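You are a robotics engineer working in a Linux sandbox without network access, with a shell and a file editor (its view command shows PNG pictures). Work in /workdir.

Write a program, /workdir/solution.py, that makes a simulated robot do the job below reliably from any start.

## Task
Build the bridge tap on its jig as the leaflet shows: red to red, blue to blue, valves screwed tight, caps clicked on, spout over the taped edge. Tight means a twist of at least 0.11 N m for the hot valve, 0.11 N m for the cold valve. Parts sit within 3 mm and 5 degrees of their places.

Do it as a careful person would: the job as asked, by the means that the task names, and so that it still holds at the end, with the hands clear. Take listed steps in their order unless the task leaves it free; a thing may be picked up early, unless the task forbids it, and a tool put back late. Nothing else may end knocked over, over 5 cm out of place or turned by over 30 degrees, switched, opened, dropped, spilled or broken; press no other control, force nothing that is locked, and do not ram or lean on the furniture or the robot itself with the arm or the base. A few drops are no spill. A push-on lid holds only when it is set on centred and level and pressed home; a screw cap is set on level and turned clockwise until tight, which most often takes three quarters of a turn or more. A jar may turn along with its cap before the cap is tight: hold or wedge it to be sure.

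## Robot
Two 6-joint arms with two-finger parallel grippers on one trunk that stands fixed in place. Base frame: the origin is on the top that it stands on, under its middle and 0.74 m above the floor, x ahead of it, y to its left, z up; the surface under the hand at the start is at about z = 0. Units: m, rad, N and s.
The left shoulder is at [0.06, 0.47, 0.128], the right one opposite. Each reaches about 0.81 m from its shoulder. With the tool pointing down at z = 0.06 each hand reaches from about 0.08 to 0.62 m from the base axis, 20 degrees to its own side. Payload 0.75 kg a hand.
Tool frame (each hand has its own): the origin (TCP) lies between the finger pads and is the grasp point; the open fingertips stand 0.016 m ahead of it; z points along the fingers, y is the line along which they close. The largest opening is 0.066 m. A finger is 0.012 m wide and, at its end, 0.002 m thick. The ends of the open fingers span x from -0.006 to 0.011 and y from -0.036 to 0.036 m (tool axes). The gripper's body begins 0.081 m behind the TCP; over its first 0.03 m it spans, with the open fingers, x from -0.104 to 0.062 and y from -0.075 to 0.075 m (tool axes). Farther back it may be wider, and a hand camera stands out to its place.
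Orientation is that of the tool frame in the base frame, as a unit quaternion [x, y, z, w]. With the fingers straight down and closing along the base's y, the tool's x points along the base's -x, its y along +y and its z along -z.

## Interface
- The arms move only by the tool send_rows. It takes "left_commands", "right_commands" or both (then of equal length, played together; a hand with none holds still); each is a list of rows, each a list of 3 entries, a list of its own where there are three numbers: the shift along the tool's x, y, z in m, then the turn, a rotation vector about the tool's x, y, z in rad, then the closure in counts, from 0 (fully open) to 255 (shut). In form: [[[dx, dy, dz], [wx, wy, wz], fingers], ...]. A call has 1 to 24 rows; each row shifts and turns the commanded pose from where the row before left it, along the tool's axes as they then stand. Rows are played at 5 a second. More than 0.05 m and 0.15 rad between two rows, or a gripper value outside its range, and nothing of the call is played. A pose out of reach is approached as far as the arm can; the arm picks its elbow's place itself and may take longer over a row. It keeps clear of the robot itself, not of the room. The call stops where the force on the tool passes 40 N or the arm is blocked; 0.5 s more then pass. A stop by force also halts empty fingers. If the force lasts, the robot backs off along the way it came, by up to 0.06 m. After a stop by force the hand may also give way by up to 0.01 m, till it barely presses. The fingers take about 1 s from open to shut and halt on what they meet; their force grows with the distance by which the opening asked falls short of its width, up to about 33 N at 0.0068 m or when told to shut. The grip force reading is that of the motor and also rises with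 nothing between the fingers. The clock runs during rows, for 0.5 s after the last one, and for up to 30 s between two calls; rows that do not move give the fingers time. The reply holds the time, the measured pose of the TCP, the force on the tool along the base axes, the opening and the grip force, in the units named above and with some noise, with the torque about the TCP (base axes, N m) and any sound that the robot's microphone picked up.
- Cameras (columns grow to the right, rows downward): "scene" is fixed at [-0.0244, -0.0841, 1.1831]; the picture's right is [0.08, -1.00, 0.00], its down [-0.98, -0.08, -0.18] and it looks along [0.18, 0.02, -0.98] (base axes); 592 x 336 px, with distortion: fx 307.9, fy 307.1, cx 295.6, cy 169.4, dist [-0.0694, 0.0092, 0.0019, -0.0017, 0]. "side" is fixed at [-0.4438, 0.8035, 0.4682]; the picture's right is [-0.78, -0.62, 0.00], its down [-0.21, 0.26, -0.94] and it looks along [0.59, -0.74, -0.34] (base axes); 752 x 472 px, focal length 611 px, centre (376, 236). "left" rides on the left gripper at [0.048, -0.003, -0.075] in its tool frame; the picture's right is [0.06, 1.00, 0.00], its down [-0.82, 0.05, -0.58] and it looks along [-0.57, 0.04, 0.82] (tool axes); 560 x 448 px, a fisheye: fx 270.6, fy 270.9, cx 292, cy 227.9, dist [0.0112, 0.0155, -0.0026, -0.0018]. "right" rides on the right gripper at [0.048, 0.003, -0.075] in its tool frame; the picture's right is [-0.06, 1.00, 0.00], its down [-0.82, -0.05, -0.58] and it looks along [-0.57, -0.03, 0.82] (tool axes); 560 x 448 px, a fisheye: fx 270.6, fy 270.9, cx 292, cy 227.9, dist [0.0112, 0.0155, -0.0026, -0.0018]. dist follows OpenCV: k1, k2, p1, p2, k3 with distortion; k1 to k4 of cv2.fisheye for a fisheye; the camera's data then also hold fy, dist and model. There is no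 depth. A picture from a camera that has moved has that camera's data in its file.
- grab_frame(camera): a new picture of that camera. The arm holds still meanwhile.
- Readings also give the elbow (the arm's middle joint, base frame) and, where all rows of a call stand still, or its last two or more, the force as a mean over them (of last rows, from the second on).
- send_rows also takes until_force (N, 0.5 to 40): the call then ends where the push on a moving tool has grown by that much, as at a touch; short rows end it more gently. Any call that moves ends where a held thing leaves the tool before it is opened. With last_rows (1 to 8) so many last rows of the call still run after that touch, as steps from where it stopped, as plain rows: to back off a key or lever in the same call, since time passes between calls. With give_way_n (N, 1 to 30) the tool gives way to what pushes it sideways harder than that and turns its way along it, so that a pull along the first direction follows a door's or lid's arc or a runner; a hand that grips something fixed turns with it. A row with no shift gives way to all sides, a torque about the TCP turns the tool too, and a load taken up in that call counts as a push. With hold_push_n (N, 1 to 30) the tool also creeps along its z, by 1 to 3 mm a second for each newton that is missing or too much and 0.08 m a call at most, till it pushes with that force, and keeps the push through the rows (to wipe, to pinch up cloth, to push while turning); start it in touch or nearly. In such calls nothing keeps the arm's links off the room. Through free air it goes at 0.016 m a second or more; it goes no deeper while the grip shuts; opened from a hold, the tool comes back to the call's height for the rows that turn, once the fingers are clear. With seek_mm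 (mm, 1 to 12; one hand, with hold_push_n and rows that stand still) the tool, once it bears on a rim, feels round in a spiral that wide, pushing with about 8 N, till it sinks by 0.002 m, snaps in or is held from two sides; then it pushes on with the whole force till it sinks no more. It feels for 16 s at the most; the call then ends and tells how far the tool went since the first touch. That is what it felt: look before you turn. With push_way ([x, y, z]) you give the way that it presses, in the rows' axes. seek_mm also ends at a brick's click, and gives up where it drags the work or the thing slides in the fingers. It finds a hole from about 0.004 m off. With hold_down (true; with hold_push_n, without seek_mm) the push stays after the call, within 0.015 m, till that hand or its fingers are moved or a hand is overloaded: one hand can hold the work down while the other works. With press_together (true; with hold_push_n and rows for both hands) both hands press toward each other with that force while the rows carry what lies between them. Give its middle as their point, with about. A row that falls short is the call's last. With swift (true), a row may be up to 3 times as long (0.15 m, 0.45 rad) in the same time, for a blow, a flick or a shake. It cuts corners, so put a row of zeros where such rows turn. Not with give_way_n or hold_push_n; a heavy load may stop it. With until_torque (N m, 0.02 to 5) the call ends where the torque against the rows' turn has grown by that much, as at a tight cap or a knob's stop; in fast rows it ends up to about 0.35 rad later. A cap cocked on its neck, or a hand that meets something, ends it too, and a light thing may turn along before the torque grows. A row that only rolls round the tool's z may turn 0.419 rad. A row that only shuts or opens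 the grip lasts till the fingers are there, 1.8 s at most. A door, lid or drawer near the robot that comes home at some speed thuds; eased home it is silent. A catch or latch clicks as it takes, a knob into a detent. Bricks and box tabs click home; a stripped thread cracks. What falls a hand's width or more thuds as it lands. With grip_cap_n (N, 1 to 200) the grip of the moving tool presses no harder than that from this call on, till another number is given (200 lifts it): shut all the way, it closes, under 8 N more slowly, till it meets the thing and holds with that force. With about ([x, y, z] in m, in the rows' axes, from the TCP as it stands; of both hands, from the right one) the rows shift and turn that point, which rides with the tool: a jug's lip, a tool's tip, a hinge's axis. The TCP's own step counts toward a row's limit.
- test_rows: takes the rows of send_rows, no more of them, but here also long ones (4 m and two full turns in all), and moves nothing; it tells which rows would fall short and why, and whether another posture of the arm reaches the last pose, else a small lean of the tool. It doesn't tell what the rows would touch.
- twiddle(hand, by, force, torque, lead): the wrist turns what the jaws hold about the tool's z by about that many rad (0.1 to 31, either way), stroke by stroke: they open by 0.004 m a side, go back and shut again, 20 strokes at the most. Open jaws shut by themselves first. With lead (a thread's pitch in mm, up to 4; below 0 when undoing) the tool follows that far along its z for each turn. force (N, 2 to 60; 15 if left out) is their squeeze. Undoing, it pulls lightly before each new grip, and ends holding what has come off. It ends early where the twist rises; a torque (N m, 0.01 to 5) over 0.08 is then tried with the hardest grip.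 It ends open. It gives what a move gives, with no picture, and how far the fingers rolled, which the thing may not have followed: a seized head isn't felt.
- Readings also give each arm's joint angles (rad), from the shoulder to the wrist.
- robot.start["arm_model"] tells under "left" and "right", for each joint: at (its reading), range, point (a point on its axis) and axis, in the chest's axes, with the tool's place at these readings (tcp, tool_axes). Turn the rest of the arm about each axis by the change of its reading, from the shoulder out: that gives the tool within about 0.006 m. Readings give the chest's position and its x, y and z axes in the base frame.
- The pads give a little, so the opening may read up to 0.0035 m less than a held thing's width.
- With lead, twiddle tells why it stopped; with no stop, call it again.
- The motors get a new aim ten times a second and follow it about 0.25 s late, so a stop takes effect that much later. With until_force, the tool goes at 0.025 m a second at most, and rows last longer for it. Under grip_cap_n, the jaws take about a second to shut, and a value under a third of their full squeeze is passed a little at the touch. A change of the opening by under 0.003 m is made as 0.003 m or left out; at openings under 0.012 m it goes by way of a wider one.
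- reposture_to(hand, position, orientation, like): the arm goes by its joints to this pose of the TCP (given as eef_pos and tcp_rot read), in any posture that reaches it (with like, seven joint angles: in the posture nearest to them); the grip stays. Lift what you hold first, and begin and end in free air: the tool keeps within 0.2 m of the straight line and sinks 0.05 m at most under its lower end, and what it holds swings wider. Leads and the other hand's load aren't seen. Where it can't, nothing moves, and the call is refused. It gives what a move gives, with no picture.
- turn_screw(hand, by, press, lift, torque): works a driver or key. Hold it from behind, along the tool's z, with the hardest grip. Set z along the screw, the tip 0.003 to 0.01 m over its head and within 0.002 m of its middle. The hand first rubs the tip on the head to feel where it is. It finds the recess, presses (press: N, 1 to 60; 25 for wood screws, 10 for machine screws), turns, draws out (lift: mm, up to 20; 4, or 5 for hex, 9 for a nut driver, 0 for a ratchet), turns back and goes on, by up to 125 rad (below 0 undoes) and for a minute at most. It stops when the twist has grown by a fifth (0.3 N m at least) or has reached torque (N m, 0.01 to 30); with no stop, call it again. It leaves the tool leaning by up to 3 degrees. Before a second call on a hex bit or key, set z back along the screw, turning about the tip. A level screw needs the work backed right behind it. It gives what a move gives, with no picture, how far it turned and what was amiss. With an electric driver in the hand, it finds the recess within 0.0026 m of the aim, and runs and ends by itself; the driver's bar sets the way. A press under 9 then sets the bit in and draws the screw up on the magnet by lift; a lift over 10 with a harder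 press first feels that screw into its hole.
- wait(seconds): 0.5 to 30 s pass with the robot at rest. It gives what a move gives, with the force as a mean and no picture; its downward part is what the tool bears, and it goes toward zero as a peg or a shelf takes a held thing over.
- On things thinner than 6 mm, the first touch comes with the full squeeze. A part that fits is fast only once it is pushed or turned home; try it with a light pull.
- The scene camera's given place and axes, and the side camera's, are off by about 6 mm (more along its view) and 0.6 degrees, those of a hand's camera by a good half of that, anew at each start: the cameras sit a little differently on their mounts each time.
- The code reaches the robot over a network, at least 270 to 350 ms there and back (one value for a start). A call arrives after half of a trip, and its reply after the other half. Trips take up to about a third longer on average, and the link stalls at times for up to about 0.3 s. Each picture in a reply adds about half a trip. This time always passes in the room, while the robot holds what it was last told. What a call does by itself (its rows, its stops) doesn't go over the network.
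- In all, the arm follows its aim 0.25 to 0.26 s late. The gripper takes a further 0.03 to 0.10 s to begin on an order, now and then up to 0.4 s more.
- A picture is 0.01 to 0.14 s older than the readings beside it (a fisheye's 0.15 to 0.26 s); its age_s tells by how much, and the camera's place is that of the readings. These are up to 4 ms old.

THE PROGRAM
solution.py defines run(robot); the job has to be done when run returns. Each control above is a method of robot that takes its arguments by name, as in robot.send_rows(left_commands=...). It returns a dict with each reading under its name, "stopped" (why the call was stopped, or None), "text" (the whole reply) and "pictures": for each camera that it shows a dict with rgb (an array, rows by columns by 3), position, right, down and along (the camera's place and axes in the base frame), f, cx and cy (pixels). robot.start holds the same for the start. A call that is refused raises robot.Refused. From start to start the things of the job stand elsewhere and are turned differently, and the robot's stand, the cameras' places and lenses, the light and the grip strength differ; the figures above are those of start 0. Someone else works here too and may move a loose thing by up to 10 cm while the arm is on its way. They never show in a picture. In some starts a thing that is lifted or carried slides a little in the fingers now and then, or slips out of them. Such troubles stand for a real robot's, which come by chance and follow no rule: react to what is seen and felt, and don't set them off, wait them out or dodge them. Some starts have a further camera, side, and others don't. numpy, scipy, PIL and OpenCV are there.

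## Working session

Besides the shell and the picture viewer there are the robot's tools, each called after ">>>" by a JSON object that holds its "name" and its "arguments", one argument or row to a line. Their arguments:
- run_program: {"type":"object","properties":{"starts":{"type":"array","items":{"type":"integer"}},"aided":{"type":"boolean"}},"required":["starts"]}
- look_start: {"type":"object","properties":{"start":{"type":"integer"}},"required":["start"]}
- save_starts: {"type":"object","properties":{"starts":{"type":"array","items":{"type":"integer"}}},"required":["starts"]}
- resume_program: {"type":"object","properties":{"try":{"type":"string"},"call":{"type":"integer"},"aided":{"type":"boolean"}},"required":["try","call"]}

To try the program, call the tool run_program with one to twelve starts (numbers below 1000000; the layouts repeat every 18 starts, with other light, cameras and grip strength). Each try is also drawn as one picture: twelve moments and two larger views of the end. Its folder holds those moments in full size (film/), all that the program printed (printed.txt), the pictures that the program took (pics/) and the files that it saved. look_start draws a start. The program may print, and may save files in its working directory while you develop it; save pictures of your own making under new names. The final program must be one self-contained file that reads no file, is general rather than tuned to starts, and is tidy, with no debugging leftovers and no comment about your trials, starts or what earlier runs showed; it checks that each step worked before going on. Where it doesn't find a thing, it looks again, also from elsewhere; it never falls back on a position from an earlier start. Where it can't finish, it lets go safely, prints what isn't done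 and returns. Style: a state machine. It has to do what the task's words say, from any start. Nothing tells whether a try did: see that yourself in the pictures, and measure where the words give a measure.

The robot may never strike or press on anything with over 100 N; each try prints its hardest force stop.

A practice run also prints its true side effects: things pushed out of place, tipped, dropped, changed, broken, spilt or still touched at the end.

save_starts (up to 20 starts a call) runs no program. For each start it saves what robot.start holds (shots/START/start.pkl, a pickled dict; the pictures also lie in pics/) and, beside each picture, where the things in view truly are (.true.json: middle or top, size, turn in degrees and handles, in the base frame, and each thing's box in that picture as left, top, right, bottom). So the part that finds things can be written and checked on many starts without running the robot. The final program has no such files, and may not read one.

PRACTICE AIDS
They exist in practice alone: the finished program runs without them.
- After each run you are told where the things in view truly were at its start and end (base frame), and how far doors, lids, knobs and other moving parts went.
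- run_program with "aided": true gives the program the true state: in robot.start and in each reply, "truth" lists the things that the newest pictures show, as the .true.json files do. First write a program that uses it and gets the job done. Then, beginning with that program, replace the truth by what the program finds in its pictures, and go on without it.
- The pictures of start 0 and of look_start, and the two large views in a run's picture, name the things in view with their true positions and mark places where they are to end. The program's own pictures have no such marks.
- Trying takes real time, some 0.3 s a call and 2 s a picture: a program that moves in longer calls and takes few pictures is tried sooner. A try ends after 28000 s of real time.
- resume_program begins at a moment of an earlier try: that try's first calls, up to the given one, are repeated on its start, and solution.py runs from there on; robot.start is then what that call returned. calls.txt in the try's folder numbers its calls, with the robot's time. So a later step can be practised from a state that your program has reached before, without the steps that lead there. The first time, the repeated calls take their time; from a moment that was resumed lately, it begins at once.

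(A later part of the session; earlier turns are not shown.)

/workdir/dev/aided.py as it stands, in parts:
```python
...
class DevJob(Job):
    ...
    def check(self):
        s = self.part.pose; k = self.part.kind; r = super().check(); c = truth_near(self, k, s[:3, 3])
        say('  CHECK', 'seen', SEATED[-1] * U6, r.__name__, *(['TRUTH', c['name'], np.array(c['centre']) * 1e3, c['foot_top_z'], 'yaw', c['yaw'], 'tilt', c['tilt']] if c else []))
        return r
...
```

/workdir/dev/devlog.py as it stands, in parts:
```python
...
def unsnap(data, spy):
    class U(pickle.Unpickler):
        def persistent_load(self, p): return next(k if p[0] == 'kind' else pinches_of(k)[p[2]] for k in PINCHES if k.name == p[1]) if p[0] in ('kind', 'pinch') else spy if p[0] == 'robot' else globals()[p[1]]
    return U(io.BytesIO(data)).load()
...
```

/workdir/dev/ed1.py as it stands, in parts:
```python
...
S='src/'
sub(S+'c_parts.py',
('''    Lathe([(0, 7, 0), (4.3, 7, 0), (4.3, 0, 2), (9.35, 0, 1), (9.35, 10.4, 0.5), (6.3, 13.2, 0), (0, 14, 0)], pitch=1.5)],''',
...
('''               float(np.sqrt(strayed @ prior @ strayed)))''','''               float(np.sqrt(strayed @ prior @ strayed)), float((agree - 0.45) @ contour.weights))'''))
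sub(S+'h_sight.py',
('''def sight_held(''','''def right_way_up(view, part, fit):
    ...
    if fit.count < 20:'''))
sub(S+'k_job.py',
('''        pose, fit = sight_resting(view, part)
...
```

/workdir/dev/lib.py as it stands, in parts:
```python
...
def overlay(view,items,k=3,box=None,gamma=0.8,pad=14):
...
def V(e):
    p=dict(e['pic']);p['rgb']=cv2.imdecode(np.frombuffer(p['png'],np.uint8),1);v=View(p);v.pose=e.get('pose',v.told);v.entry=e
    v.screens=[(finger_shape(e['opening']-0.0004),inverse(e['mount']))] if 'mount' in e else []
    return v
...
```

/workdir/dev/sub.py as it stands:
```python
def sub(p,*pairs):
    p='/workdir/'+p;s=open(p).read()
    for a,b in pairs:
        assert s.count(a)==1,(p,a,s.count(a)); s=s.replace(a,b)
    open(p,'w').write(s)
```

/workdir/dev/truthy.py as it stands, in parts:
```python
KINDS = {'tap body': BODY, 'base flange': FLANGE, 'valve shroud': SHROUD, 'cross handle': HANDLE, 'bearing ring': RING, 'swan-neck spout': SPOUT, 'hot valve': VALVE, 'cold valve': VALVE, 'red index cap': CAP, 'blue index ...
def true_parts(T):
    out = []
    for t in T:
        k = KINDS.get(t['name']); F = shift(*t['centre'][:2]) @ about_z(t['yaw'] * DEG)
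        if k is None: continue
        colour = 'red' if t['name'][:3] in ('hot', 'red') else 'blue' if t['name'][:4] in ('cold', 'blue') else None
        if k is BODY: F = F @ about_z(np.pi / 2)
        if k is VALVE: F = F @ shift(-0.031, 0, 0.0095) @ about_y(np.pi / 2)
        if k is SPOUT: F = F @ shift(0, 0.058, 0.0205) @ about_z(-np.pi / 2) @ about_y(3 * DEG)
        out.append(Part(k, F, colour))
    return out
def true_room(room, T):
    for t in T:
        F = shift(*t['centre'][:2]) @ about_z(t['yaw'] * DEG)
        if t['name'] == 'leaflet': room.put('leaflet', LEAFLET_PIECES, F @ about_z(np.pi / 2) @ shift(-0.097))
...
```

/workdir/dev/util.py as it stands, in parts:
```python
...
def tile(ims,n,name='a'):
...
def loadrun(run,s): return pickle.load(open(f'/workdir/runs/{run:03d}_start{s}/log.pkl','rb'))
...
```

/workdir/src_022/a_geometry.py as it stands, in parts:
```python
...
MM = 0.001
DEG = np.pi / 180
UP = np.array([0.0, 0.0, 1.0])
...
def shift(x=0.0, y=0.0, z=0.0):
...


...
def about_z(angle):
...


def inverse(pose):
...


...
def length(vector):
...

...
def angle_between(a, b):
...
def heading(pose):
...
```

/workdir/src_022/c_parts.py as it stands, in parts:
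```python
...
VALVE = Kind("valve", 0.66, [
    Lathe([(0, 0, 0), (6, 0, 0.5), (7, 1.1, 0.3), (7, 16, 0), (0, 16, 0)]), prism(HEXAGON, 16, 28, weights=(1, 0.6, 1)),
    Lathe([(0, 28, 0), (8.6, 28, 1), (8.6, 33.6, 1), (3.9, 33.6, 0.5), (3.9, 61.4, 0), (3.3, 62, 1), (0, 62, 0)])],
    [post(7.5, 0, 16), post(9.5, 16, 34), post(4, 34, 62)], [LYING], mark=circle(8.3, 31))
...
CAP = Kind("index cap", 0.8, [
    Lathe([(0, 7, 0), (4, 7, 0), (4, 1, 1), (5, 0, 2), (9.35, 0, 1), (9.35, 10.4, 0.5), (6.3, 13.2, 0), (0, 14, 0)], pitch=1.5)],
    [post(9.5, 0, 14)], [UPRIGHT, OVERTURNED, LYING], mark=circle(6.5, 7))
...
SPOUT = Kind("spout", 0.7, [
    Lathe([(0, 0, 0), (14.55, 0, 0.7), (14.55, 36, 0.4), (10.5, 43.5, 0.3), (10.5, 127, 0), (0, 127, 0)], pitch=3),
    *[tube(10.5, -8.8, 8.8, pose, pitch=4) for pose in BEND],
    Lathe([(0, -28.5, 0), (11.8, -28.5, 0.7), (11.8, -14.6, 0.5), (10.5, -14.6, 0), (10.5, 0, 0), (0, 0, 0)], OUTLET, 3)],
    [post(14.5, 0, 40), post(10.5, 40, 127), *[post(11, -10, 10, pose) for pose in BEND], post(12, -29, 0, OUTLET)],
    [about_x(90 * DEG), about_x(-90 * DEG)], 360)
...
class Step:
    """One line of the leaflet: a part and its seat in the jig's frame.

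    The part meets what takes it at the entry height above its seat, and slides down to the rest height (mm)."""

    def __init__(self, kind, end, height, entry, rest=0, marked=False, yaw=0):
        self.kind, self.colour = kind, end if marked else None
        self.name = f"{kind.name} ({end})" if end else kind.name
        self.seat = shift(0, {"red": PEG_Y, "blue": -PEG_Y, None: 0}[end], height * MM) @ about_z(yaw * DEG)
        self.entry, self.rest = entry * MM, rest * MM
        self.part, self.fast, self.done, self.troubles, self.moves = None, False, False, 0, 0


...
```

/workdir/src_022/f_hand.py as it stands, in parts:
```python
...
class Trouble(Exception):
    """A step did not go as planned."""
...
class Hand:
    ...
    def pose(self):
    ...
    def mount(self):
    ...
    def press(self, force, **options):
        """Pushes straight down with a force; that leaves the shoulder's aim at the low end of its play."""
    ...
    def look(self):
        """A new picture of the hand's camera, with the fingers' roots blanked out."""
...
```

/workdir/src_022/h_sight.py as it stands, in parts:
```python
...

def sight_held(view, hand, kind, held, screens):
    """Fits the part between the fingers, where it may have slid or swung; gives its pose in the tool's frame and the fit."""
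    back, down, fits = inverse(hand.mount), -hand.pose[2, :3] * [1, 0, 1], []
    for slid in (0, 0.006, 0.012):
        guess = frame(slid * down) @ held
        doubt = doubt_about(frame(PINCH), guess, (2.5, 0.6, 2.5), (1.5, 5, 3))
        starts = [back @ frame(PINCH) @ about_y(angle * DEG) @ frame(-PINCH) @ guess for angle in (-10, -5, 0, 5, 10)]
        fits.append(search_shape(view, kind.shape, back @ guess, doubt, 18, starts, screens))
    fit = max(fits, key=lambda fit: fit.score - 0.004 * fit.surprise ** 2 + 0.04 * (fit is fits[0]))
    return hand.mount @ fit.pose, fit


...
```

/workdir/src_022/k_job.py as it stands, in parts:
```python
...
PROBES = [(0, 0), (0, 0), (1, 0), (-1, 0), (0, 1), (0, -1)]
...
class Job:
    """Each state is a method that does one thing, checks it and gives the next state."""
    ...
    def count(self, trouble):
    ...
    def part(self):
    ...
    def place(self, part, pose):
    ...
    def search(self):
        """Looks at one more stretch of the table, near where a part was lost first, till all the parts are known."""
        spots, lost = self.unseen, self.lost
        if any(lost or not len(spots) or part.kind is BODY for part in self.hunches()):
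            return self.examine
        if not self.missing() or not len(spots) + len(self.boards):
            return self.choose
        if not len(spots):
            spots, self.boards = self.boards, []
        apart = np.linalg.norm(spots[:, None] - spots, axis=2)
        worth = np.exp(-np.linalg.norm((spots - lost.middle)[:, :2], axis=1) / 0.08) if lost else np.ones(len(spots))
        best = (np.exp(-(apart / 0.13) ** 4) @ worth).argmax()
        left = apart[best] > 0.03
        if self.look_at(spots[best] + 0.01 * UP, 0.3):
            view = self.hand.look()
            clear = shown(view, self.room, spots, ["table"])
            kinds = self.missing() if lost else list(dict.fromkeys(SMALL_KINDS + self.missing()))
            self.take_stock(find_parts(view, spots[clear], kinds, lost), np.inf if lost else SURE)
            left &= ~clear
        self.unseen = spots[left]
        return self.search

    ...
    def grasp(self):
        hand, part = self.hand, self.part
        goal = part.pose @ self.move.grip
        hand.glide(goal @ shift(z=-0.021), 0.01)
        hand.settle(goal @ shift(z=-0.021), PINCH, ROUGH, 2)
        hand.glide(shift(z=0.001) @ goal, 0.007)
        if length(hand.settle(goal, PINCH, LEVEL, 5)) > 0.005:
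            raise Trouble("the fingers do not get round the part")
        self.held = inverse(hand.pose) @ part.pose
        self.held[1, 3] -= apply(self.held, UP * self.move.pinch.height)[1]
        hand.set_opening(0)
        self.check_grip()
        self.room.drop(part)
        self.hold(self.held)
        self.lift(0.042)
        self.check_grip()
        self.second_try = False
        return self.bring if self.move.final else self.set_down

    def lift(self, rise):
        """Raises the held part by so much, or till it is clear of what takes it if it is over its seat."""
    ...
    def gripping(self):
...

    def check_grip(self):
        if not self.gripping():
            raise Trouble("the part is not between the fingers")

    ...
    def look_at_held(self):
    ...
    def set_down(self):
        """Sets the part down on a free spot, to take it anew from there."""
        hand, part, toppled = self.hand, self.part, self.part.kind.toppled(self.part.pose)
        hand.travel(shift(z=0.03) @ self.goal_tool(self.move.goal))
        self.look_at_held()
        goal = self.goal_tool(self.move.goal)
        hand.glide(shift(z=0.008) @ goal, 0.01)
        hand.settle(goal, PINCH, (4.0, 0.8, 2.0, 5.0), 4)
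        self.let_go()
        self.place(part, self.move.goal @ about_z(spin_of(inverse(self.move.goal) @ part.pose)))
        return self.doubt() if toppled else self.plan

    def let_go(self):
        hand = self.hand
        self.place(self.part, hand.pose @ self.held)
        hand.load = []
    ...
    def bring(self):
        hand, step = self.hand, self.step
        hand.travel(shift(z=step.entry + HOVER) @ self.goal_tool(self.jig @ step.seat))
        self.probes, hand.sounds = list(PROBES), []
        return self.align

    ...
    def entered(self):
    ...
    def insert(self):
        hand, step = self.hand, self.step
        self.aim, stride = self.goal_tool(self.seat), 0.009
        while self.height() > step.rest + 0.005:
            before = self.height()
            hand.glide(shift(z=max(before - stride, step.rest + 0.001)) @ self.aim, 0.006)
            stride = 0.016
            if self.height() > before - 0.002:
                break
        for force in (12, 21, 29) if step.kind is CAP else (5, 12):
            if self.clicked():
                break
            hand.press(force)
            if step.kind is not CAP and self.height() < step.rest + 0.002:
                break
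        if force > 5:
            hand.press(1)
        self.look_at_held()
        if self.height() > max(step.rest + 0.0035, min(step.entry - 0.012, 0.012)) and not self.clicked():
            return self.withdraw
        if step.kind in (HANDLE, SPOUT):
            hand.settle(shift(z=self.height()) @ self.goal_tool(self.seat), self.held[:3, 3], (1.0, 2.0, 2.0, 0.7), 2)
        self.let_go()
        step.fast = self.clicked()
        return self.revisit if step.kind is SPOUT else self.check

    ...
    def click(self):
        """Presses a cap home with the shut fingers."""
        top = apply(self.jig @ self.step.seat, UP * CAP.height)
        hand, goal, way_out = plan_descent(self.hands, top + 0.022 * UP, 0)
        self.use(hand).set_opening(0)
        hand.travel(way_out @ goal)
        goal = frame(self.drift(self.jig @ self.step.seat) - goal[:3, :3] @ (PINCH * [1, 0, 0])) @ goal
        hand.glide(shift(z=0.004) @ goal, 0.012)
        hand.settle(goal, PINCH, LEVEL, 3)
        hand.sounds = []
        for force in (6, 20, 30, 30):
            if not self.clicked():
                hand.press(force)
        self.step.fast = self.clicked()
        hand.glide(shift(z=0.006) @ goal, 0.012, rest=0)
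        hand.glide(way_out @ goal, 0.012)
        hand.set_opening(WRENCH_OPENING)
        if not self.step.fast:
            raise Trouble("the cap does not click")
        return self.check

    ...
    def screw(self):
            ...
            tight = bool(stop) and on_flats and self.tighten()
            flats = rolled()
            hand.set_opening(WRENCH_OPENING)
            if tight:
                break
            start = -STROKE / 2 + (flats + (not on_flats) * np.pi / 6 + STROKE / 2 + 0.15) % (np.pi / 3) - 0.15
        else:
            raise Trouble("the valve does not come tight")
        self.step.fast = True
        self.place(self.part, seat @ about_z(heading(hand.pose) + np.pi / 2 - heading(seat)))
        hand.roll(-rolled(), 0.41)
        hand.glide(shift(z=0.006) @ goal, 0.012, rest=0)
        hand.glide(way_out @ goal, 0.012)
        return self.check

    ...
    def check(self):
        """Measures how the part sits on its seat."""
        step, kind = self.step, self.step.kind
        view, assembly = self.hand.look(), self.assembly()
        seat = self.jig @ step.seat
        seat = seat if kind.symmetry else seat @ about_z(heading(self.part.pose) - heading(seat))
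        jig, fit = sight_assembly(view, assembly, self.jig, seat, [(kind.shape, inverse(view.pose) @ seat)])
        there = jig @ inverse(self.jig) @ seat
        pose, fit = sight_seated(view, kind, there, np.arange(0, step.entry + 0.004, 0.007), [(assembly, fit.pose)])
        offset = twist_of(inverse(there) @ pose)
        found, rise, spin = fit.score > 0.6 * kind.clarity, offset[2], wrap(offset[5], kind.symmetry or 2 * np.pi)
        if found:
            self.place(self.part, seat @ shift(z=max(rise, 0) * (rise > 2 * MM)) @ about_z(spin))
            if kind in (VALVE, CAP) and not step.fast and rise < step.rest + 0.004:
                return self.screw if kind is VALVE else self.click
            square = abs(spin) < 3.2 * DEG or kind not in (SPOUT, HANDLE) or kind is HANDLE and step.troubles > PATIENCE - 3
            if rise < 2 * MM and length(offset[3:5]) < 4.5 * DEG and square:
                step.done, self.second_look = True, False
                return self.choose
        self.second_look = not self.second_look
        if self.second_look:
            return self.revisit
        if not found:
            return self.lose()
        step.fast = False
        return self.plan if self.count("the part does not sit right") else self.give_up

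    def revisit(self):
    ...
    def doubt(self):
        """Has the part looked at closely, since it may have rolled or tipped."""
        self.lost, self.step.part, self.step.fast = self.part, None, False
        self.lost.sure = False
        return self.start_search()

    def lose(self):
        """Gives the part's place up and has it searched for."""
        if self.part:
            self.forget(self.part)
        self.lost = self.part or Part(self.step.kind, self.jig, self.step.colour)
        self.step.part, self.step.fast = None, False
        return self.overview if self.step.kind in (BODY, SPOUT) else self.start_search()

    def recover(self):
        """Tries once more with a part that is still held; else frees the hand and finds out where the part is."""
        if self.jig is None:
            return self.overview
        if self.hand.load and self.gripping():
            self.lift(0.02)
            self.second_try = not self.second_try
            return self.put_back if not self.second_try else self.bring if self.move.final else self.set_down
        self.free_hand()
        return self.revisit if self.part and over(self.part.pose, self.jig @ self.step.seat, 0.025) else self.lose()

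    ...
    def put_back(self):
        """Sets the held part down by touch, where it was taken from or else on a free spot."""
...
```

```bash
cd /workdir && cat dev/devlog.py | cut -c1-260
```

```text
import pickle, time, traceback
np.set_printoptions(precision=1, suppress=True, linewidth=200)
LOG = []
U6 = np.array([1e3] * 3 + [1 / DEG] * 3)
class Spy:
    def __init__(self, robot):
        self._r = robot; self.start = robot.start; self.Refused = robot.Refused; self.truth = robot.start.get('truth'); self.n = 0; self.t = 0; self.tag = ''
    def __getattr__(self, name):
        def f(**kw):
            r = getattr(self._r, name)(**kw); self.n += 1; self.t = r.get('time', self.t)
            if r.get('truth'): self.truth = r['truth']
            if name == 'grab_frame':
                p = dict(r['pictures'][kw['camera']]); p['png'] = cv2.imencode('.png', p.pop('rgb'))[1].tobytes()
                LOG.append(dict(n=self.n, kind='pic', cam=kw['camera'], pic=p, truth=r.get('truth'), tag=self.tag, fits=[]))
            else:
                LOG.append(dict(n=self.n, kind=name, kw=kw, tag=self.tag, truth=[{k: t.get(k) for k in ('name', 'centre', 'yaw', 'tilt', 'foot_top_z')} for t in r.get('truth') or []], r={k: v for k, v in r.items() if k not in ('pictures', 'truth')}))
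                h = kw.get('hand') or ('left' if 'left_commands' in kw else 'right')
                extra = [l for l in r['text'].split('\n') if not l.startswith(('time', 'left_', 'right_', 'chest')) and 'joints allow' not in l]
                opts = {k: (np.round(v, 2).tolist() if k != 'hand' else v) for k, v in kw.items() if not k.endswith('commands') and k != 'push_way'}
                if extra or r['stopped'] or 'hold_push_n' in kw: say(f'  #{self.n} {opts} {extra} F={r[h + "_contact_force"]} w={r[h + "_grip_width"]} z={r[h + "_eef_pos"][2]}'.replace('; the commanded pose is now the measured one', ''))
            return r
        return f
LINES = []
def say(*a): LINES.append(' '.join(map(str, a)))
_look = Hand.look
def _spy_look(self):
    v = _look(self); LOG[-1].update(pose=v.pose.copy(), joints=v.joints, opening=v.opening, mount=self.mount, errors=self.errors.copy()); v.entry = LOG[-1]; return v
Hand.look = _spy_look
_search = search_shape
def search_shape(view, shape, guess, doubt, radius, starts=None, screens=()):
    f = _search(view, shape, guess, doubt, radius, starts, screens)
    name = next((k.name for k in PINCHES if k.shape is shape), 'assembly')
    d = (view.pose @ f.pose)[:3, 3] - (view.pose @ guess)[:3, 3]
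    if hasattr(view, 'entry'): view.entry['fits'].append(dict(name=name, pose=f.pose, guess=guess, score=f.score, doubt=doubt))
    say(f'  #{LOG[-1]["n"]} fit {name} {f.score:.2f} n={f.count} sur={f.surprise:.1f} d={d * 1e3} r={turn_vector((view.pose @ f.pose @ inverse(view.pose @ guess))[:3, :3]) / DEG}')
    return f
_settle = Hand.settle
def _spy_settle(self, goal, point, tolerance, tries=4):
    n = len(LOG); r0 = apply(self.pose, point) - apply(goal, point); r = _settle(self, goal, point, tolerance, tries)
    say(f'  settle {len(LOG) - n}x', r0 * 1e3, -r * 1e3, turn_vector(self.pose[:3, :3] @ goal[:3, :3].T) / DEG); return r
Hand.settle = _spy_settle
def spy_states(job, names):
    for name in names:
        def wrap_state(f=getattr(job, name), name=name):
            def g():
                job.robot.tag = name + ':' + (job.step.name if job.step else ''); n = len(LINES); say(f'[{job.robot.n} t={job.robot.t:.0f}] {job.robot.tag}')
                SNAPS[job.robot.n] = (name, snapshot(job)); r = f()
                if name == 'plan': m = job.move; say(f'  {m.hand.side} tilt {angle_between(m.grip[:3, 2], -UP) / DEG:.0f}{"f" if m.grip[2, 0] > 0.01 else ""} price {m.price:.1f} final {m.final} w {m.pinch.width * 1e3:.0f}+{(m.opening - m.pinch.width) * 1e3:.0f
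                if name == 'grasp': say(f'  width {job.hand.opening * 1e3:.1f} F {job.hand.read("contact_force")}')
                if len(LINES) == n + 1: LINES.pop()
                return r
            g.__name__ = name; return g
        setattr(job, name, wrap_state())
def dump(**extra):
    pickle.dump(dict(log=LOG, snaps=SNAPS, **extra), open('log.pkl', 'wb')); open('trace.txt', 'w').write('\n'.join(LINES) + '\n')
STATES = 'overview examine put_back calibrate search choose plan approach grasp set_down bring align enter withdraw insert screw click check revisit recover inspect nudge give_up finish'.split()
import io, base64
SNAPS = {}; SNAP = None
def pinches_of(k): return PINCHES[k] + [RIGHTING_PINCHES.get(k)]
class _P(pickle.Pickler):
    def persistent_id(self, o):
        if isinstance(o, Kind): return ('kind', o.name)
        if isinstance(o, Spy): return ('robot', '')
        if isinstance(o, Pinch): return next(('pinch', k.name, pinches_of(k).index(o)) for k in PINCHES if o in pinches_of(k))
        if isinstance(o, type) and globals().get(o.__name__) is o and o.__module__ == Kind.__module__: return ('class', o.__name__)
def snapshot(job):
    d = {k: v for k, v in job.__dict__.items() if not callable(v)}; b = io.BytesIO(); _P(b).dump(d); return b.getvalue()
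def unsnap(data, spy):
    class U(pickle.Unpickler):
        def persistent_load(self, p): return next(k if p[0] == 'kind' else pinches_of(k)[p[2]] for k in PINCHES if k.name == p[1]) if p[0] in ('kind', 'pinch') else spy if p[0] == 'robot' else globals()[p[1]]
    return U(io.BytesIO(data)).load()
def resume(robot):
    spy = Spy(robot); spy.n = SNAP[2]; job = DevJob.__new__(DevJob); job.__dict__.update(unsnap(base64.b64decode(SNAP[1]), spy)); return job
```

```bash
cd /workdir && cat > dev/ed2.py <<'E'
from sub import sub
S='src/'
sub(S+'h_sight.py',
('''def sight_held(view, hand, kind, held, screens):
    """Fits the part between the fingers, where it may have slid or swung; gives its pose in the tool's frame and the fit."""
    back, down, fits = inverse(hand.mount), -hand.pose[2, :3] * [1, 0, 1], []
    for slid in (0, 0.006, 0.012):
''','''def sight_held(view, hand, kind, held, height, screens):
    """Fits the part between the fingers, where it may have swung, or slid down by up to its height over what is below.

    Gives its pose in the tool's frame and the fit."""
    back, down, fits = inverse(hand.mount), -hand.pose[2, :3] * [1, 0, 1], []
    for slid in np.arange(0, np.clip(height, 0.001, 0.013), 0.006):
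'''))
sub(S+'c_parts.py',
('''    The part meets what takes it at the entry height above its seat, and slides down to the rest height (mm)."""''',
 '''    The part meets what takes it at the entry height above its seat, and slides down to the rest height (mm).
    A valve or cap that has got there may be fast to the body, and is never lifted again."""'''),
('''        self.part, self.fast, self.done, self.troubles, self.moves = None, False, False, 0, 0''',
 '''        self.fast = self.tight = self.done = False
        self.part, self.troubles, self.moves = None, 0, 0'''))
sub(S+'k_job.py',
('''        self.second_try = False
        return self.bring if''','''        self.second_try = self.step.fast = self.step.tight = False
        return self.bring if'''),
('''    def check_grip(self):''','''    def carrying(self):
        return bool(self.hand.load) and self.gripping() and not self.clicked()

    def check_grip(self):'''),
('''        view = self.hand.look()
        held, fit = sight_held(view, self.hand, self.part.kind, self.held, [(self.assembly(), inverse(view.pose) @ self.jig)])
''','''        view, height = self.hand.look(), (self.hand.pose @ self.held - self.move.goal)[2, 3]
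        screens = [(self.assembly(), inverse(view.pose) @ shift(z=-0.002) @ self.jig)]
        held, fit = sight_held(view, self.hand, self.part.kind, self.held, height, screens)
'''),
('''        self.probes, hand.sounds = list(PROBES), []''','''        self.probes = list(PROBES)'''),
('''        self.look_at_held()
        upright = angle_between((hand.pose @ self.held)[:3, 2], UP) < 5 * DEG or self.height() < step.entry - 0.009
        return self.insert if self.entered() and upright or self.clicked() else self.withdraw
''','''        if self.clicked():
            return self.release
        self.look_at_held()
        upright = angle_between((hand.pose @ self.held)[:3, 2], UP) < 5 * DEG or self.height() < step.entry - 0.009
        return self.insert if self.entered() and upright else self.withdraw
'''),
('''        self.look_at_held()
        if self.height() > max(step.rest + 0.0035, min(step.entry - 0.012, 0.012)) and not self.clicked():
            return self.withdraw
''','''        if self.clicked():
            return self.release
        self.look_at_held()
        if self.height() > max(step.rest + 0.0035, min(step.entry - 0.012, 0.012)):
            return self.withdraw
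'''),
('''        self.let_go()
        step.fast = self.clicked()
        return self.revisit if step.kind is SPOUT else self.check

    def clicked(self):
        return self.step.kind is CAP and any("snap" in sound or "click" in sound for sound in self.hand.sounds)
''','''        return self.release

    def release(self):
        self.let_go()
        return self.revisit if self.step.kind is SPOUT else self.check

    def clicked(self):
        """Whether the cap of this step has been heard to snap home."""
        return self.step.kind is CAP and any("snap" in sound or "click" in sound for hand in self.hands for sound in hand.sounds)
'''),
('''        hand.sounds = []
        for force in (6, 20, 30, 30):
            if not self.clicked():
                hand.press(force)
        self.step.fast = self.clicked()
''','''        for force in (6, 20, 30, 30):
            if not self.clicked():
                hand.press(force)
'''),
('''        if not self.step.fast:
            raise Trouble("the cap''','''        if not self.clicked():
            raise Trouble("the cap'''),
('''        self.step.fast = True
        self.place(self.part, seat @ about_z(heading(hand.pose)''','''        self.step.tight = True
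        self.place(self.part, seat @ about_z(heading(hand.pose)'''),
('''        """Measures how the part sits on its seat."""
        step, kind = self.step, self.step.kind
        view, assembly = self.hand.look(), self.assembly()
        seat = self.jig @ step.seat
''','''        """Measures how the part sits on its seat; a cap's click tells that it is home."""
        step, kind, seat = self.step, self.step.kind, self.jig @ self.step.seat
        if self.clicked():
            self.place(self.part, seat)
            return self.tick_off
        view, assembly = self.hand.look(), self.assembly()
'''),
('''            if kind in (VALVE, CAP) and not step.fast and rise < step.rest + 0.004:
                return self.screw if kind is VALVE else self.click
''','''            step.fast |= kind in (VALVE, CAP) and rise < step.rest + 0.004
            if step.fast and not step.tight:
                return self.screw if kind is VALVE else self.click
'''),
('''            if rise < 2 * MM and length(offset[3:5]) < 4.5 * DEG and square:
                step.done, self.second_look = True, False
                return self.choose
''','''            if rise < 2 * MM and (step.tight or length(offset[3:5]) < 4.5 * DEG and square):
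                return self.tick_off
'''),
('''        step.fast = False
        return self.plan if self.count("the part does not sit right") else self.give_up
''','''        step.tight = False
        return self.give_up if not self.count("the part does not sit right") else self.screw if step.fast else self.plan

    def tick_off(self):
        self.step.done, self.second_look = True, False
        for hand in self.hands:
            hand.sounds = []
        return self.choose
'''),
('''        self.lost, self.step.part, self.step.fast = self.part, None, False''','''        self.lost, self.step.part = self.part, None'''),
('''        self.step.part, self.step.fast = None, False
''','''        self.step.part = None
'''),
('''        if self.hand.load and self.gripping():
            self.lift(0.02)
            self.second_try''','''        if self.carrying():
            self.lift(0.02)
            self.second_try'''),
('''            if self.hand.load and self.gripping():
                self.lift(0.02)
                self.put_back()''','''            if self.carrying():
                self.lift(0.02)
                self.put_back()'''))
E
cd dev && python3 ed2.py && sed -i "s/^STATES = 'overview/STATES = 'release tick_off overview/" devlog.py && sed -i "s/SEATED\[-1\] \* U6/(SEATED[-1] * U6 if k is not CAP else 'click')/" aided.py && cat > q5.py <<'E'
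from snap import *
import collections
R=collections.defaultdict(list)
for s in (76,78,80,83,87,88,82,86,74,73,77,81):
    D=loadrun(22,s)
    for e in D['log']:
        if e['kind']=='pic' and e['tag'].startswith(('insert','enter')) and len(e['fits'])==3:
            k=max(k for k in D['snaps'] if k<e['n']);j=Job.__new__(Job);j.__dict__.update(unsnap(D['snaps'][k][1]))
            v=V(e);h=j.hand;h.joints=e['joints'];held=h.mount@e['fits'][0]['guess']
            if e['tag'].startswith('insert'):
                t=min((t for t in e['truth'] if t['name'].split()[-1] in j.part.kind.name),key=lambda t:length(np.array(t['centre'])-(h.pose@held)[:3,3]),default=None)
            height=(h.pose@held-j.move.goal)[2,3]
            new,f=sight_held(v,h,j.part.kind,held,height,[(j.assembly(),inverse(v.pose)@shift(z=-0.002)@j.jig)])
            R[e['tag'].split(' (')[0]].append((f.score/j.part.kind.clarity,f.count,height*1e3,(h.pose@new-j.move.goal)[2,3]*1e3,length((new-held)[:3,3])*1e3))
for k in sorted(R):
    a=np.array(R[k]);print(k,len(a),'score min %.2f count min %d'%(a[:,0].min(),a[:,1].min()),'height in',a[:,2].min().round(1),a[:,2].max().round(1),'out',a[:,3].min().round(1),a[:,3].max().round(1),'moved max',a[:,4].max().round(1))
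E
python3 q5.py; awk '/choose|SEEN base fl|TROUBLE/' ../runs/022_start88/trace.txt | head -30 | cut -c1-170
```

```text
enter:base flange 25 score min 0.88 count min 140 height in -0.1 45.5 out 0.2 45.6 moved max 1.3
enter:bearing ring 12 score min 0.85 count min 66 height in 0.1 34.3 out -0.4 34.4 moved max 0.6
enter:cross handle 24 score min 1.17 count min 135 height in 12.2 18.1 out 12.4 18.1 moved max 0.4
enter:index cap 31 score min 0.73 count min 34 height in 1.3 7.0 out 0.6 7.2 moved max 4.2
enter:spout 11 score min 0.63 count min 92 height in 21.6 24.7 out 22.3 24.6 moved max 0.9
enter:tap body 13 score min 0.77 count min 215 height in -0.3 31.1 out 0.1 31.2 moved max 2.4
enter:valve 24 score min 0.81 count min 103 height in 5.2 12.0 out 5.1 12.1 moved max 1.7
enter:valve shroud 24 score min 0.86 count min 48 height in 36.7 41.4 out 36.5 41.9 moved max 1.0
insert:base flange 24 score min 0.81 count min 123 height in -0.5 1.0 out -0.6 1.2 moved max 1.7
insert:bearing ring 11 score min 0.80 count min 66 height in -0.2 1.0 out -0.3 0.9 moved max 0.7
insert:cross handle 24 score min 1.02 count min 126 height in -0.4 0.8 out -0.1 0.9 moved max 0.6
insert:index cap 24 score min 0.45 count min 28 height in -15.8 1.4 out -16.9 2.4 moved max 5.0
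insert:spout 11 score min 0.63 count min 89 height in -2.1 -0.0 out -2.4 -0.4 moved max 2.0
insert:tap body 12 score min 0.78 count min 232 height in 0.1 0.8 out 0.1 0.7 moved max 1.6
insert:valve 24 score min 0.79 count min 97 height in 4.8 7.5 out 5.0 7.2 moved max 1.2
insert:valve shroud 24 score min 0.76 count min 38 height in -1.4 1.1 out -2.5 0.9 moved max 2.5
  #42 SEEN base flange None [215.4 187.9   8. ] lean 0 merit 0.62 kept  true 0 mm base flange tilt 0
  #53 SEEN base flange None [479.1  30.7   8.1] lean 0 merit 0.95 kept sure true 3 mm base flange tilt 0
  CHECK seen [-0.1  0.1 -0.5 -0.7 -0.3  0. ] choose TRUTH base flange [340.  90.  38.] [0.03, 0.046] yaw 106.0 tilt 0
[157 t=426] choose:base flange (red)
  TROUBLE the part is not to be seen
  #161 SEEN base flange None [202.7  26.5   7.8] lean 0 merit 0.80 ignored  FALSE
  #161 SEEN base flange None [215.4 188.1   8. ] lean 0 merit 0.78 kept  true 0 mm base flange tilt 0
  #163 SEEN base flange None [215.4 188.6   7.7] lean 0 merit 1.03 kept sure true 1 mm base flange tilt 0
  #163 SEEN base flange None [215.4 188.6   7.8] lean 0 merit 1.03 ignored  true 1 mm base flange tilt 0
  CHECK seen [-0.1  0.3  0.2  0.1  0.5 -0. ] choose TRUTH base flange [340. -90.  38.] [0.03, 0.046] yaw 144.0 tilt 0
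  CHECK seen [ 0.3  0.5 -0.2 -0.3 -0.  -0. ] choose TRUTH tap body [340.   0. 107.] [0.046, 0.168] yaw -90.0 tilt 0
  CHECK seen [-0.1 -0.5  1.1 -0.2  0.1  5.3] choose TRUTH hot valve [340.  90. 156.] [0.125, 0.187] yaw -73.0 tilt 0
  CHECK seen [ 0.2 -0.2  0.8 -0.3 -0.5  4. ] choose TRUTH cold valve [340. -90. 156.] [0.125, 0.187] yaw -81.0 tilt 0
  CHECK seen [ 0.   0.2 -0.4  1.4 -0.3  0. ] choose TRUTH valve shroud [340.  89. 153.] [0.141, 0.164] yaw -163.0 tilt 0
  CHECK seen [-0.1 -0.1 -0.2  0.3 -1.4 -0. ] choose TRUTH valve shroud [339. -90. 153.] [0.141, 0.164] yaw 99.0 tilt 0
  CHECK seen [-0.2  0.2 -0.3  0.1  0.  -0.2] choose TRUTH cross handle [340.  90. 172.] [0.164, 0.18] yaw 180.0 tilt 0
  CHECK seen [-0.2 -0.1  0.5  0.1 -0.6 -0.4] choose TRUTH cross handle [340. -91. 172.] [0.164, 0.18] yaw -90.0 tilt 0
  CHECK seen [0.1 0.1 0.2 0.7 0.1 0. ] choose TRUTH red index cap [340.  90. 187.] [0.18, 0.194] yaw 12.0 tilt 0
  CHECK seen [ 0.1  0.2  0.8 -0.   0.2  0. ] choose TRUTH blue index cap [340. -90. 187.] [0.18, 0.194] yaw -119.0 tilt 0
  CHECK seen [-0.4  0.4  0.5 -0.5  0.3  0. ] choose TRUTH bearing ring [339.   0. 136.] [0.131, 0.14] yaw -27.0 tilt 0
  CHECK seen [-0.3 -0.1 -3.7  0.3  1.8 -0.1] choose TRUTH swan-neck spout [283.  -1. 235.] [0.136, 0.333] yaw -89.0 tilt 2
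```

```bash
cd /workdir/dev && sed -n 1,75p ../runs/022_start88/trace.txt | grep -v "fit \|^\[" | cut -c1-150 | head -60; python3 - <<'E'
from lib import *
ims=[]
for s in (76,88,77):
    L=loadrun(22,s)['log']
    for tag in ('approach:spout','align:spout','insert:spout','check:spout'):
        e=[e for e in L if e['kind']=='pic' and e['tag']==tag][0]
        f=[f for f in e['fits'] if f['name']=='spout'][0];v=V(e)
        im=overlay(v,[(SPOUT.shape,f['pose'])],1,box=[60,0,500,448]);im=np.ascontiguousarray(im);cv2.putText(im,f"{s} {tag} {f['score']:.2f}",(3,14),0,0.5,(255,255,0),1);ims.append(im)
tile(ims,4)
E
```

```text
  #4 SEEN spout None [ 407.1 -345.8  116.6] lean 3 merit 1.00 kept sure true 5 mm swan-neck spout tilt 3
  #4 view at [ -78.5 -136.7 1045.6] 2109 spots 1 kinds 5.7 s
  #4 SEEN tap body None [423.4 277.6  61. ] lean 0 merit 0.84 kept  true 9 mm tap body tilt 0
jig [341.3   0.7   0. ] [-36.1  -8.3   3.9 100.2   2.   29.6   4.2  -1.8   2.5  -3.5   2.7   3.1   0.7   3.3  -1.6  -4.7   0.6   0.6] [-15.9  -3.3   1
furniture {'jig': (array([341.3,   0.7]), 0), 'parts board': (array([ 433.5, -288.8]), -90), 'leaflet': (array([557.1, 180. ]), -3)}
  #40 SEEN tap body None [431.6 279.   61. ] lean 0 merit 1.04 kept sure true 1 mm tap body tilt 0
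  #42 view at [339.  395.  306.4] 323 spots 6 kinds 2.1 s
  #42 SEEN base flange None [215.4 187.9   8. ] lean 0 merit 0.62 kept  true 0 mm base flange tilt 0
  #45 view at [ 129.9 -203.7  307.3] 298 spots 6 kinds 2.4 s
  #45 SEEN valve shroud None [ 134.2 -125.3   11.5] lean 0 merit 1.04 kept sure true 1 mm valve shroud tilt 0
  #45 SEEN cross handle None [ 249.7 -177.     7.9] lean 0 merit 0.98 kept sure true 2 mm cross handle tilt 0
  #45 SEEN bearing ring None [201.3  27.2   4.6] lean 0 merit 0.97 kept sure true 0 mm bearing ring tilt 0
  #45 SEEN cross handle None [ 243.1 -270.5    8. ] lean 0 merit 0.96 kept sure true 2 mm cross handle tilt 0
  #45 SEEN valve red [ 369.4 -162.7    8.5] lean 90 merit 0.88 kept sure true 2 mm hot valve tilt 90
  #48 view at [ 531.5 -448.2  306.5] 238 spots 6 kinds 0.9 s
  #48 SEEN index cap blue [ 267.  -416.2    7. ] lean 0 merit 1.16 kept sure true 3 mm blue index cap tilt 0
  #48 SEEN index cap red [ 397.5 -421.2    7. ] lean 0 merit 1.15 kept sure true 3 mm red index cap tilt 0
  #51 view at [ 66.7 111.4 286.5] 130 spots 6 kinds 0.2 s
  #53 view at [472.3 -95.6 294.4] 129 spots 6 kinds 2.9 s
  #53 SEEN valve blue [507.8 -72.3  10.1] lean 91 merit 1.11 kept sure true 3 mm cold valve tilt 90
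  #53 SEEN base flange None [479.1  30.7   8.1] lean 0 merit 0.95 kept sure true 3 mm base flange tilt 0
  #53 SEEN valve red [ 370.2 -162.1    9.2] lean 92 merit 0.79 ignored  true 3 mm hot valve tilt 90
  #56 view at [272.1 484.  307.3] 101 spots 6 kinds 0.4 s
  #59 view at [ 29.2 320.1 309.7] 68 spots 6 kinds 0.3 s
  #64 view at [  -9.4 -155.9  305.5] 68 spots 6 kinds 0.4 s
  #64 SEEN cross handle None [ 249.2 -177.1    8.1] lean 0 merit 1.07 kept sure true 1 mm cross handle tilt 0
  #66 view at [ 202.  -449.7  308.5] 46 spots 6 kinds 0.3 s
  #70 view at [536.2 268.7 305.8] 31 spots 6 kinds 0.7 s
  #70 SEEN valve shroud None [491.1 109.2  11.4] lean 0 merit 0.65 kept  true 1 mm valve shroud tilt 0
  #75 view at [ 595.8 -381.1  300.3] 35 spots 6 kinds 0.0 s
  #80 view at [634.6 435.6 300.7] 27 spots 6 kinds 0.2 s
  #82 view at [580.3 214.9 296.1] 6 spots 6 kinds 0.3 s
  #82 SEEN valve shroud None [490.8 109.2  11.5] lean 0 merit 0.62 ignored  true 1 mm valve shroud tilt 0
  #84 view at [198.7 113.1 310.4] 20 spots 6 kinds 0.3 s
  #84 SEEN valve shroud None [490.7 110.6  11.5] lean 0 merit 1.21 kept sure true 2 mm valve shroud tilt 0
  #86 view at [582.1 257.9 293.7] 0 spots 6 kinds 0.0 s
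  #88 view at [531.6 123.  309.9] 7 spots 6 kinds 0.0 s
  #90 view at [577.3 201.4 303.3] 0 spots 6 kinds 0.0 s
  #92 view at [582.8 297.8 304. ] 0 spots 6 kinds 0.0 s
  #96 view at [ 171.4 -556.1  309.5] 7 spots 6 kinds 0.1 s
  #100 view at [539.1 160.2 276.9] 0 spots 6 kinds 0.0 s
  #103 view at [615.3 510.  198. ] 3 spots 6 kinds 0.1 s
  #106 view at [186.7 419.  312.7] 3 spots 6 kinds 0.1 s
  #110 view at [ 603.6 -459.3  301.1] 3 spots 6 kinds 0.0 s
  #115 view at [594.2 200.4 297.6] 0 spots 6 kinds 0.0 s
  #118 view at [ 29.5 -61.  300. ] 2 spots 6 kinds 0.1 s
```

View /workdir/my/a.png

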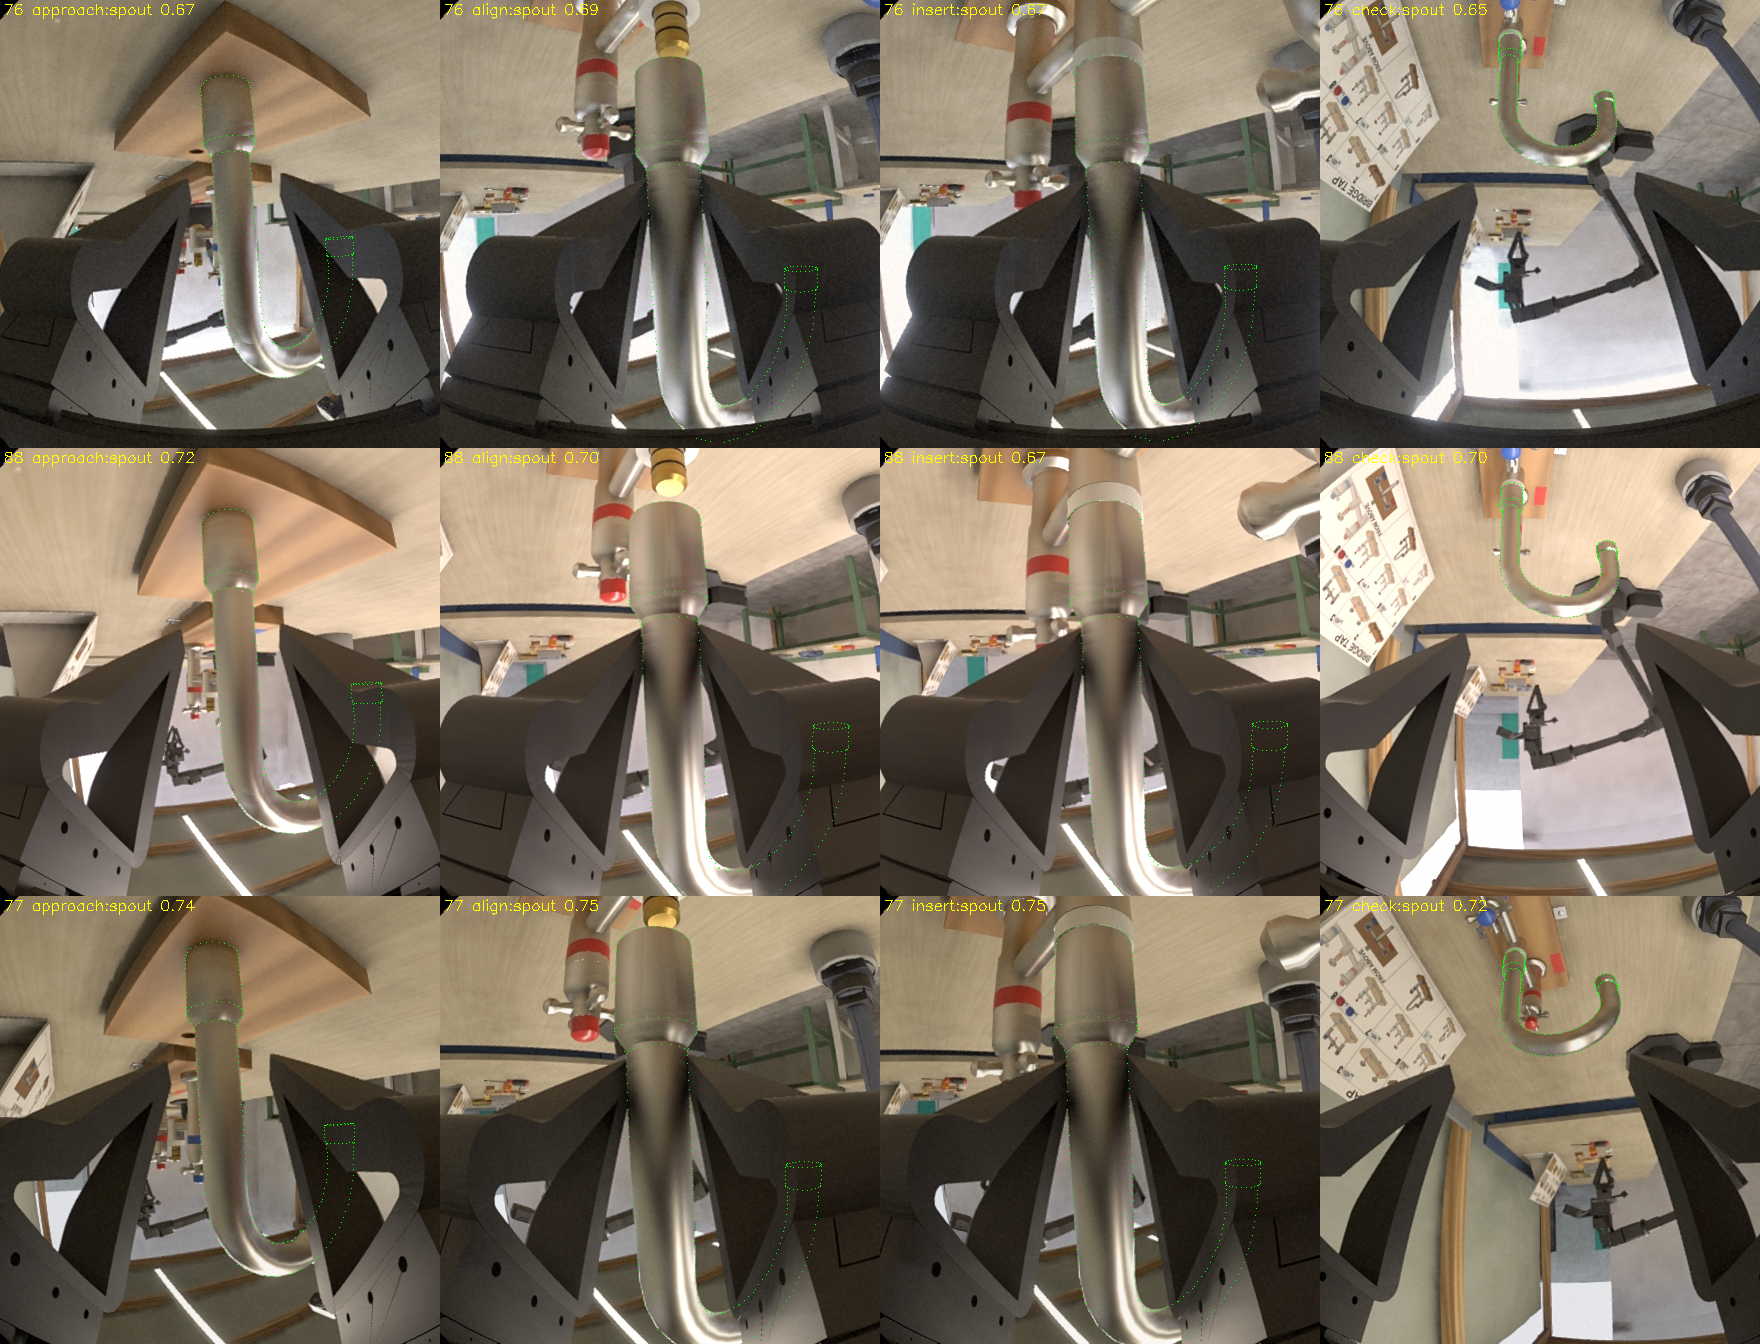

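```bash
cd /workdir && wc -l src/*.py && cat dev/mk.sh && ls dev && python3 -c "import pyflakes; print('pyflakes ok')" 2>&1 | tail -1
```

```text
   109 src/a_geometry.py
   152 src/b_shapes.py
   180 src/c_parts.py
   199 src/d_vision.py
   121 src/e_arm.py
   279 src/f_hand.py
    71 src/g_calibration.py
    68 src/h_sight.py
   166 src/i_grasp.py
   167 src/j_find.py
   621 src/k_job.py
  2133 total
#!/bin/bash
cd /workdir; cat src/[a-z]_*.py dev/devlog.py dev/truthy.py dev/$1 > solution.py; python3 -m py_compile solution.py
aided.py
base0.py
calib.pkl
calls.py
d1.py
d10.py
d11.py
d12.py
d13.py
d2.py
d3.py
d4.py
d5.py
d6.py
d7.py
d8.py
d9.py
devlog.py
e1.py
e2.py
e3.py
e4.py
e5.py
ed1.py
ed2.py
exp1.py
exp2.py
exp3.py
exp4.py
exp5.py
exp6.py
exp_common.py
f.txt
fake.py
l.txt
lib.py
mk.sh
mkexp.py
mkres.py
p1.py
p10.py
p11.py
p12.py
p13.py
p14.py
p15.py
p2.py
p3.py
p4.py
p5.py
p6.py
p7.py
p8.py
p9.py
q1.py
q2.py
q3.py
q4.py
q5.py
r.txt
refit.py
scenes.pkl
show.py
snap.py
sub.py
surveys.pkl
surveys.py
t1.py
t10.py
t11.py
t12.py
t13.py
t14.py
t15.py
t16.py
t17.py
t18.py
t19.py
t2.py
t20.py
t21.py
t22.py
t23.py
t3.py
t4.py
t5.py
t6.py
t7.py
t8.py
t9.py
t_cal.py
t_cal2.py
t_cal3.py
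t_fing.py
t_fing2.py
t_fric.py
t_jig.py
topple.py
topple2.py
toppled.pkl
tr1.py
tr2.py
truthy.py
util.py
ModuleNotFoundError: No module named 'pyflakes'
```

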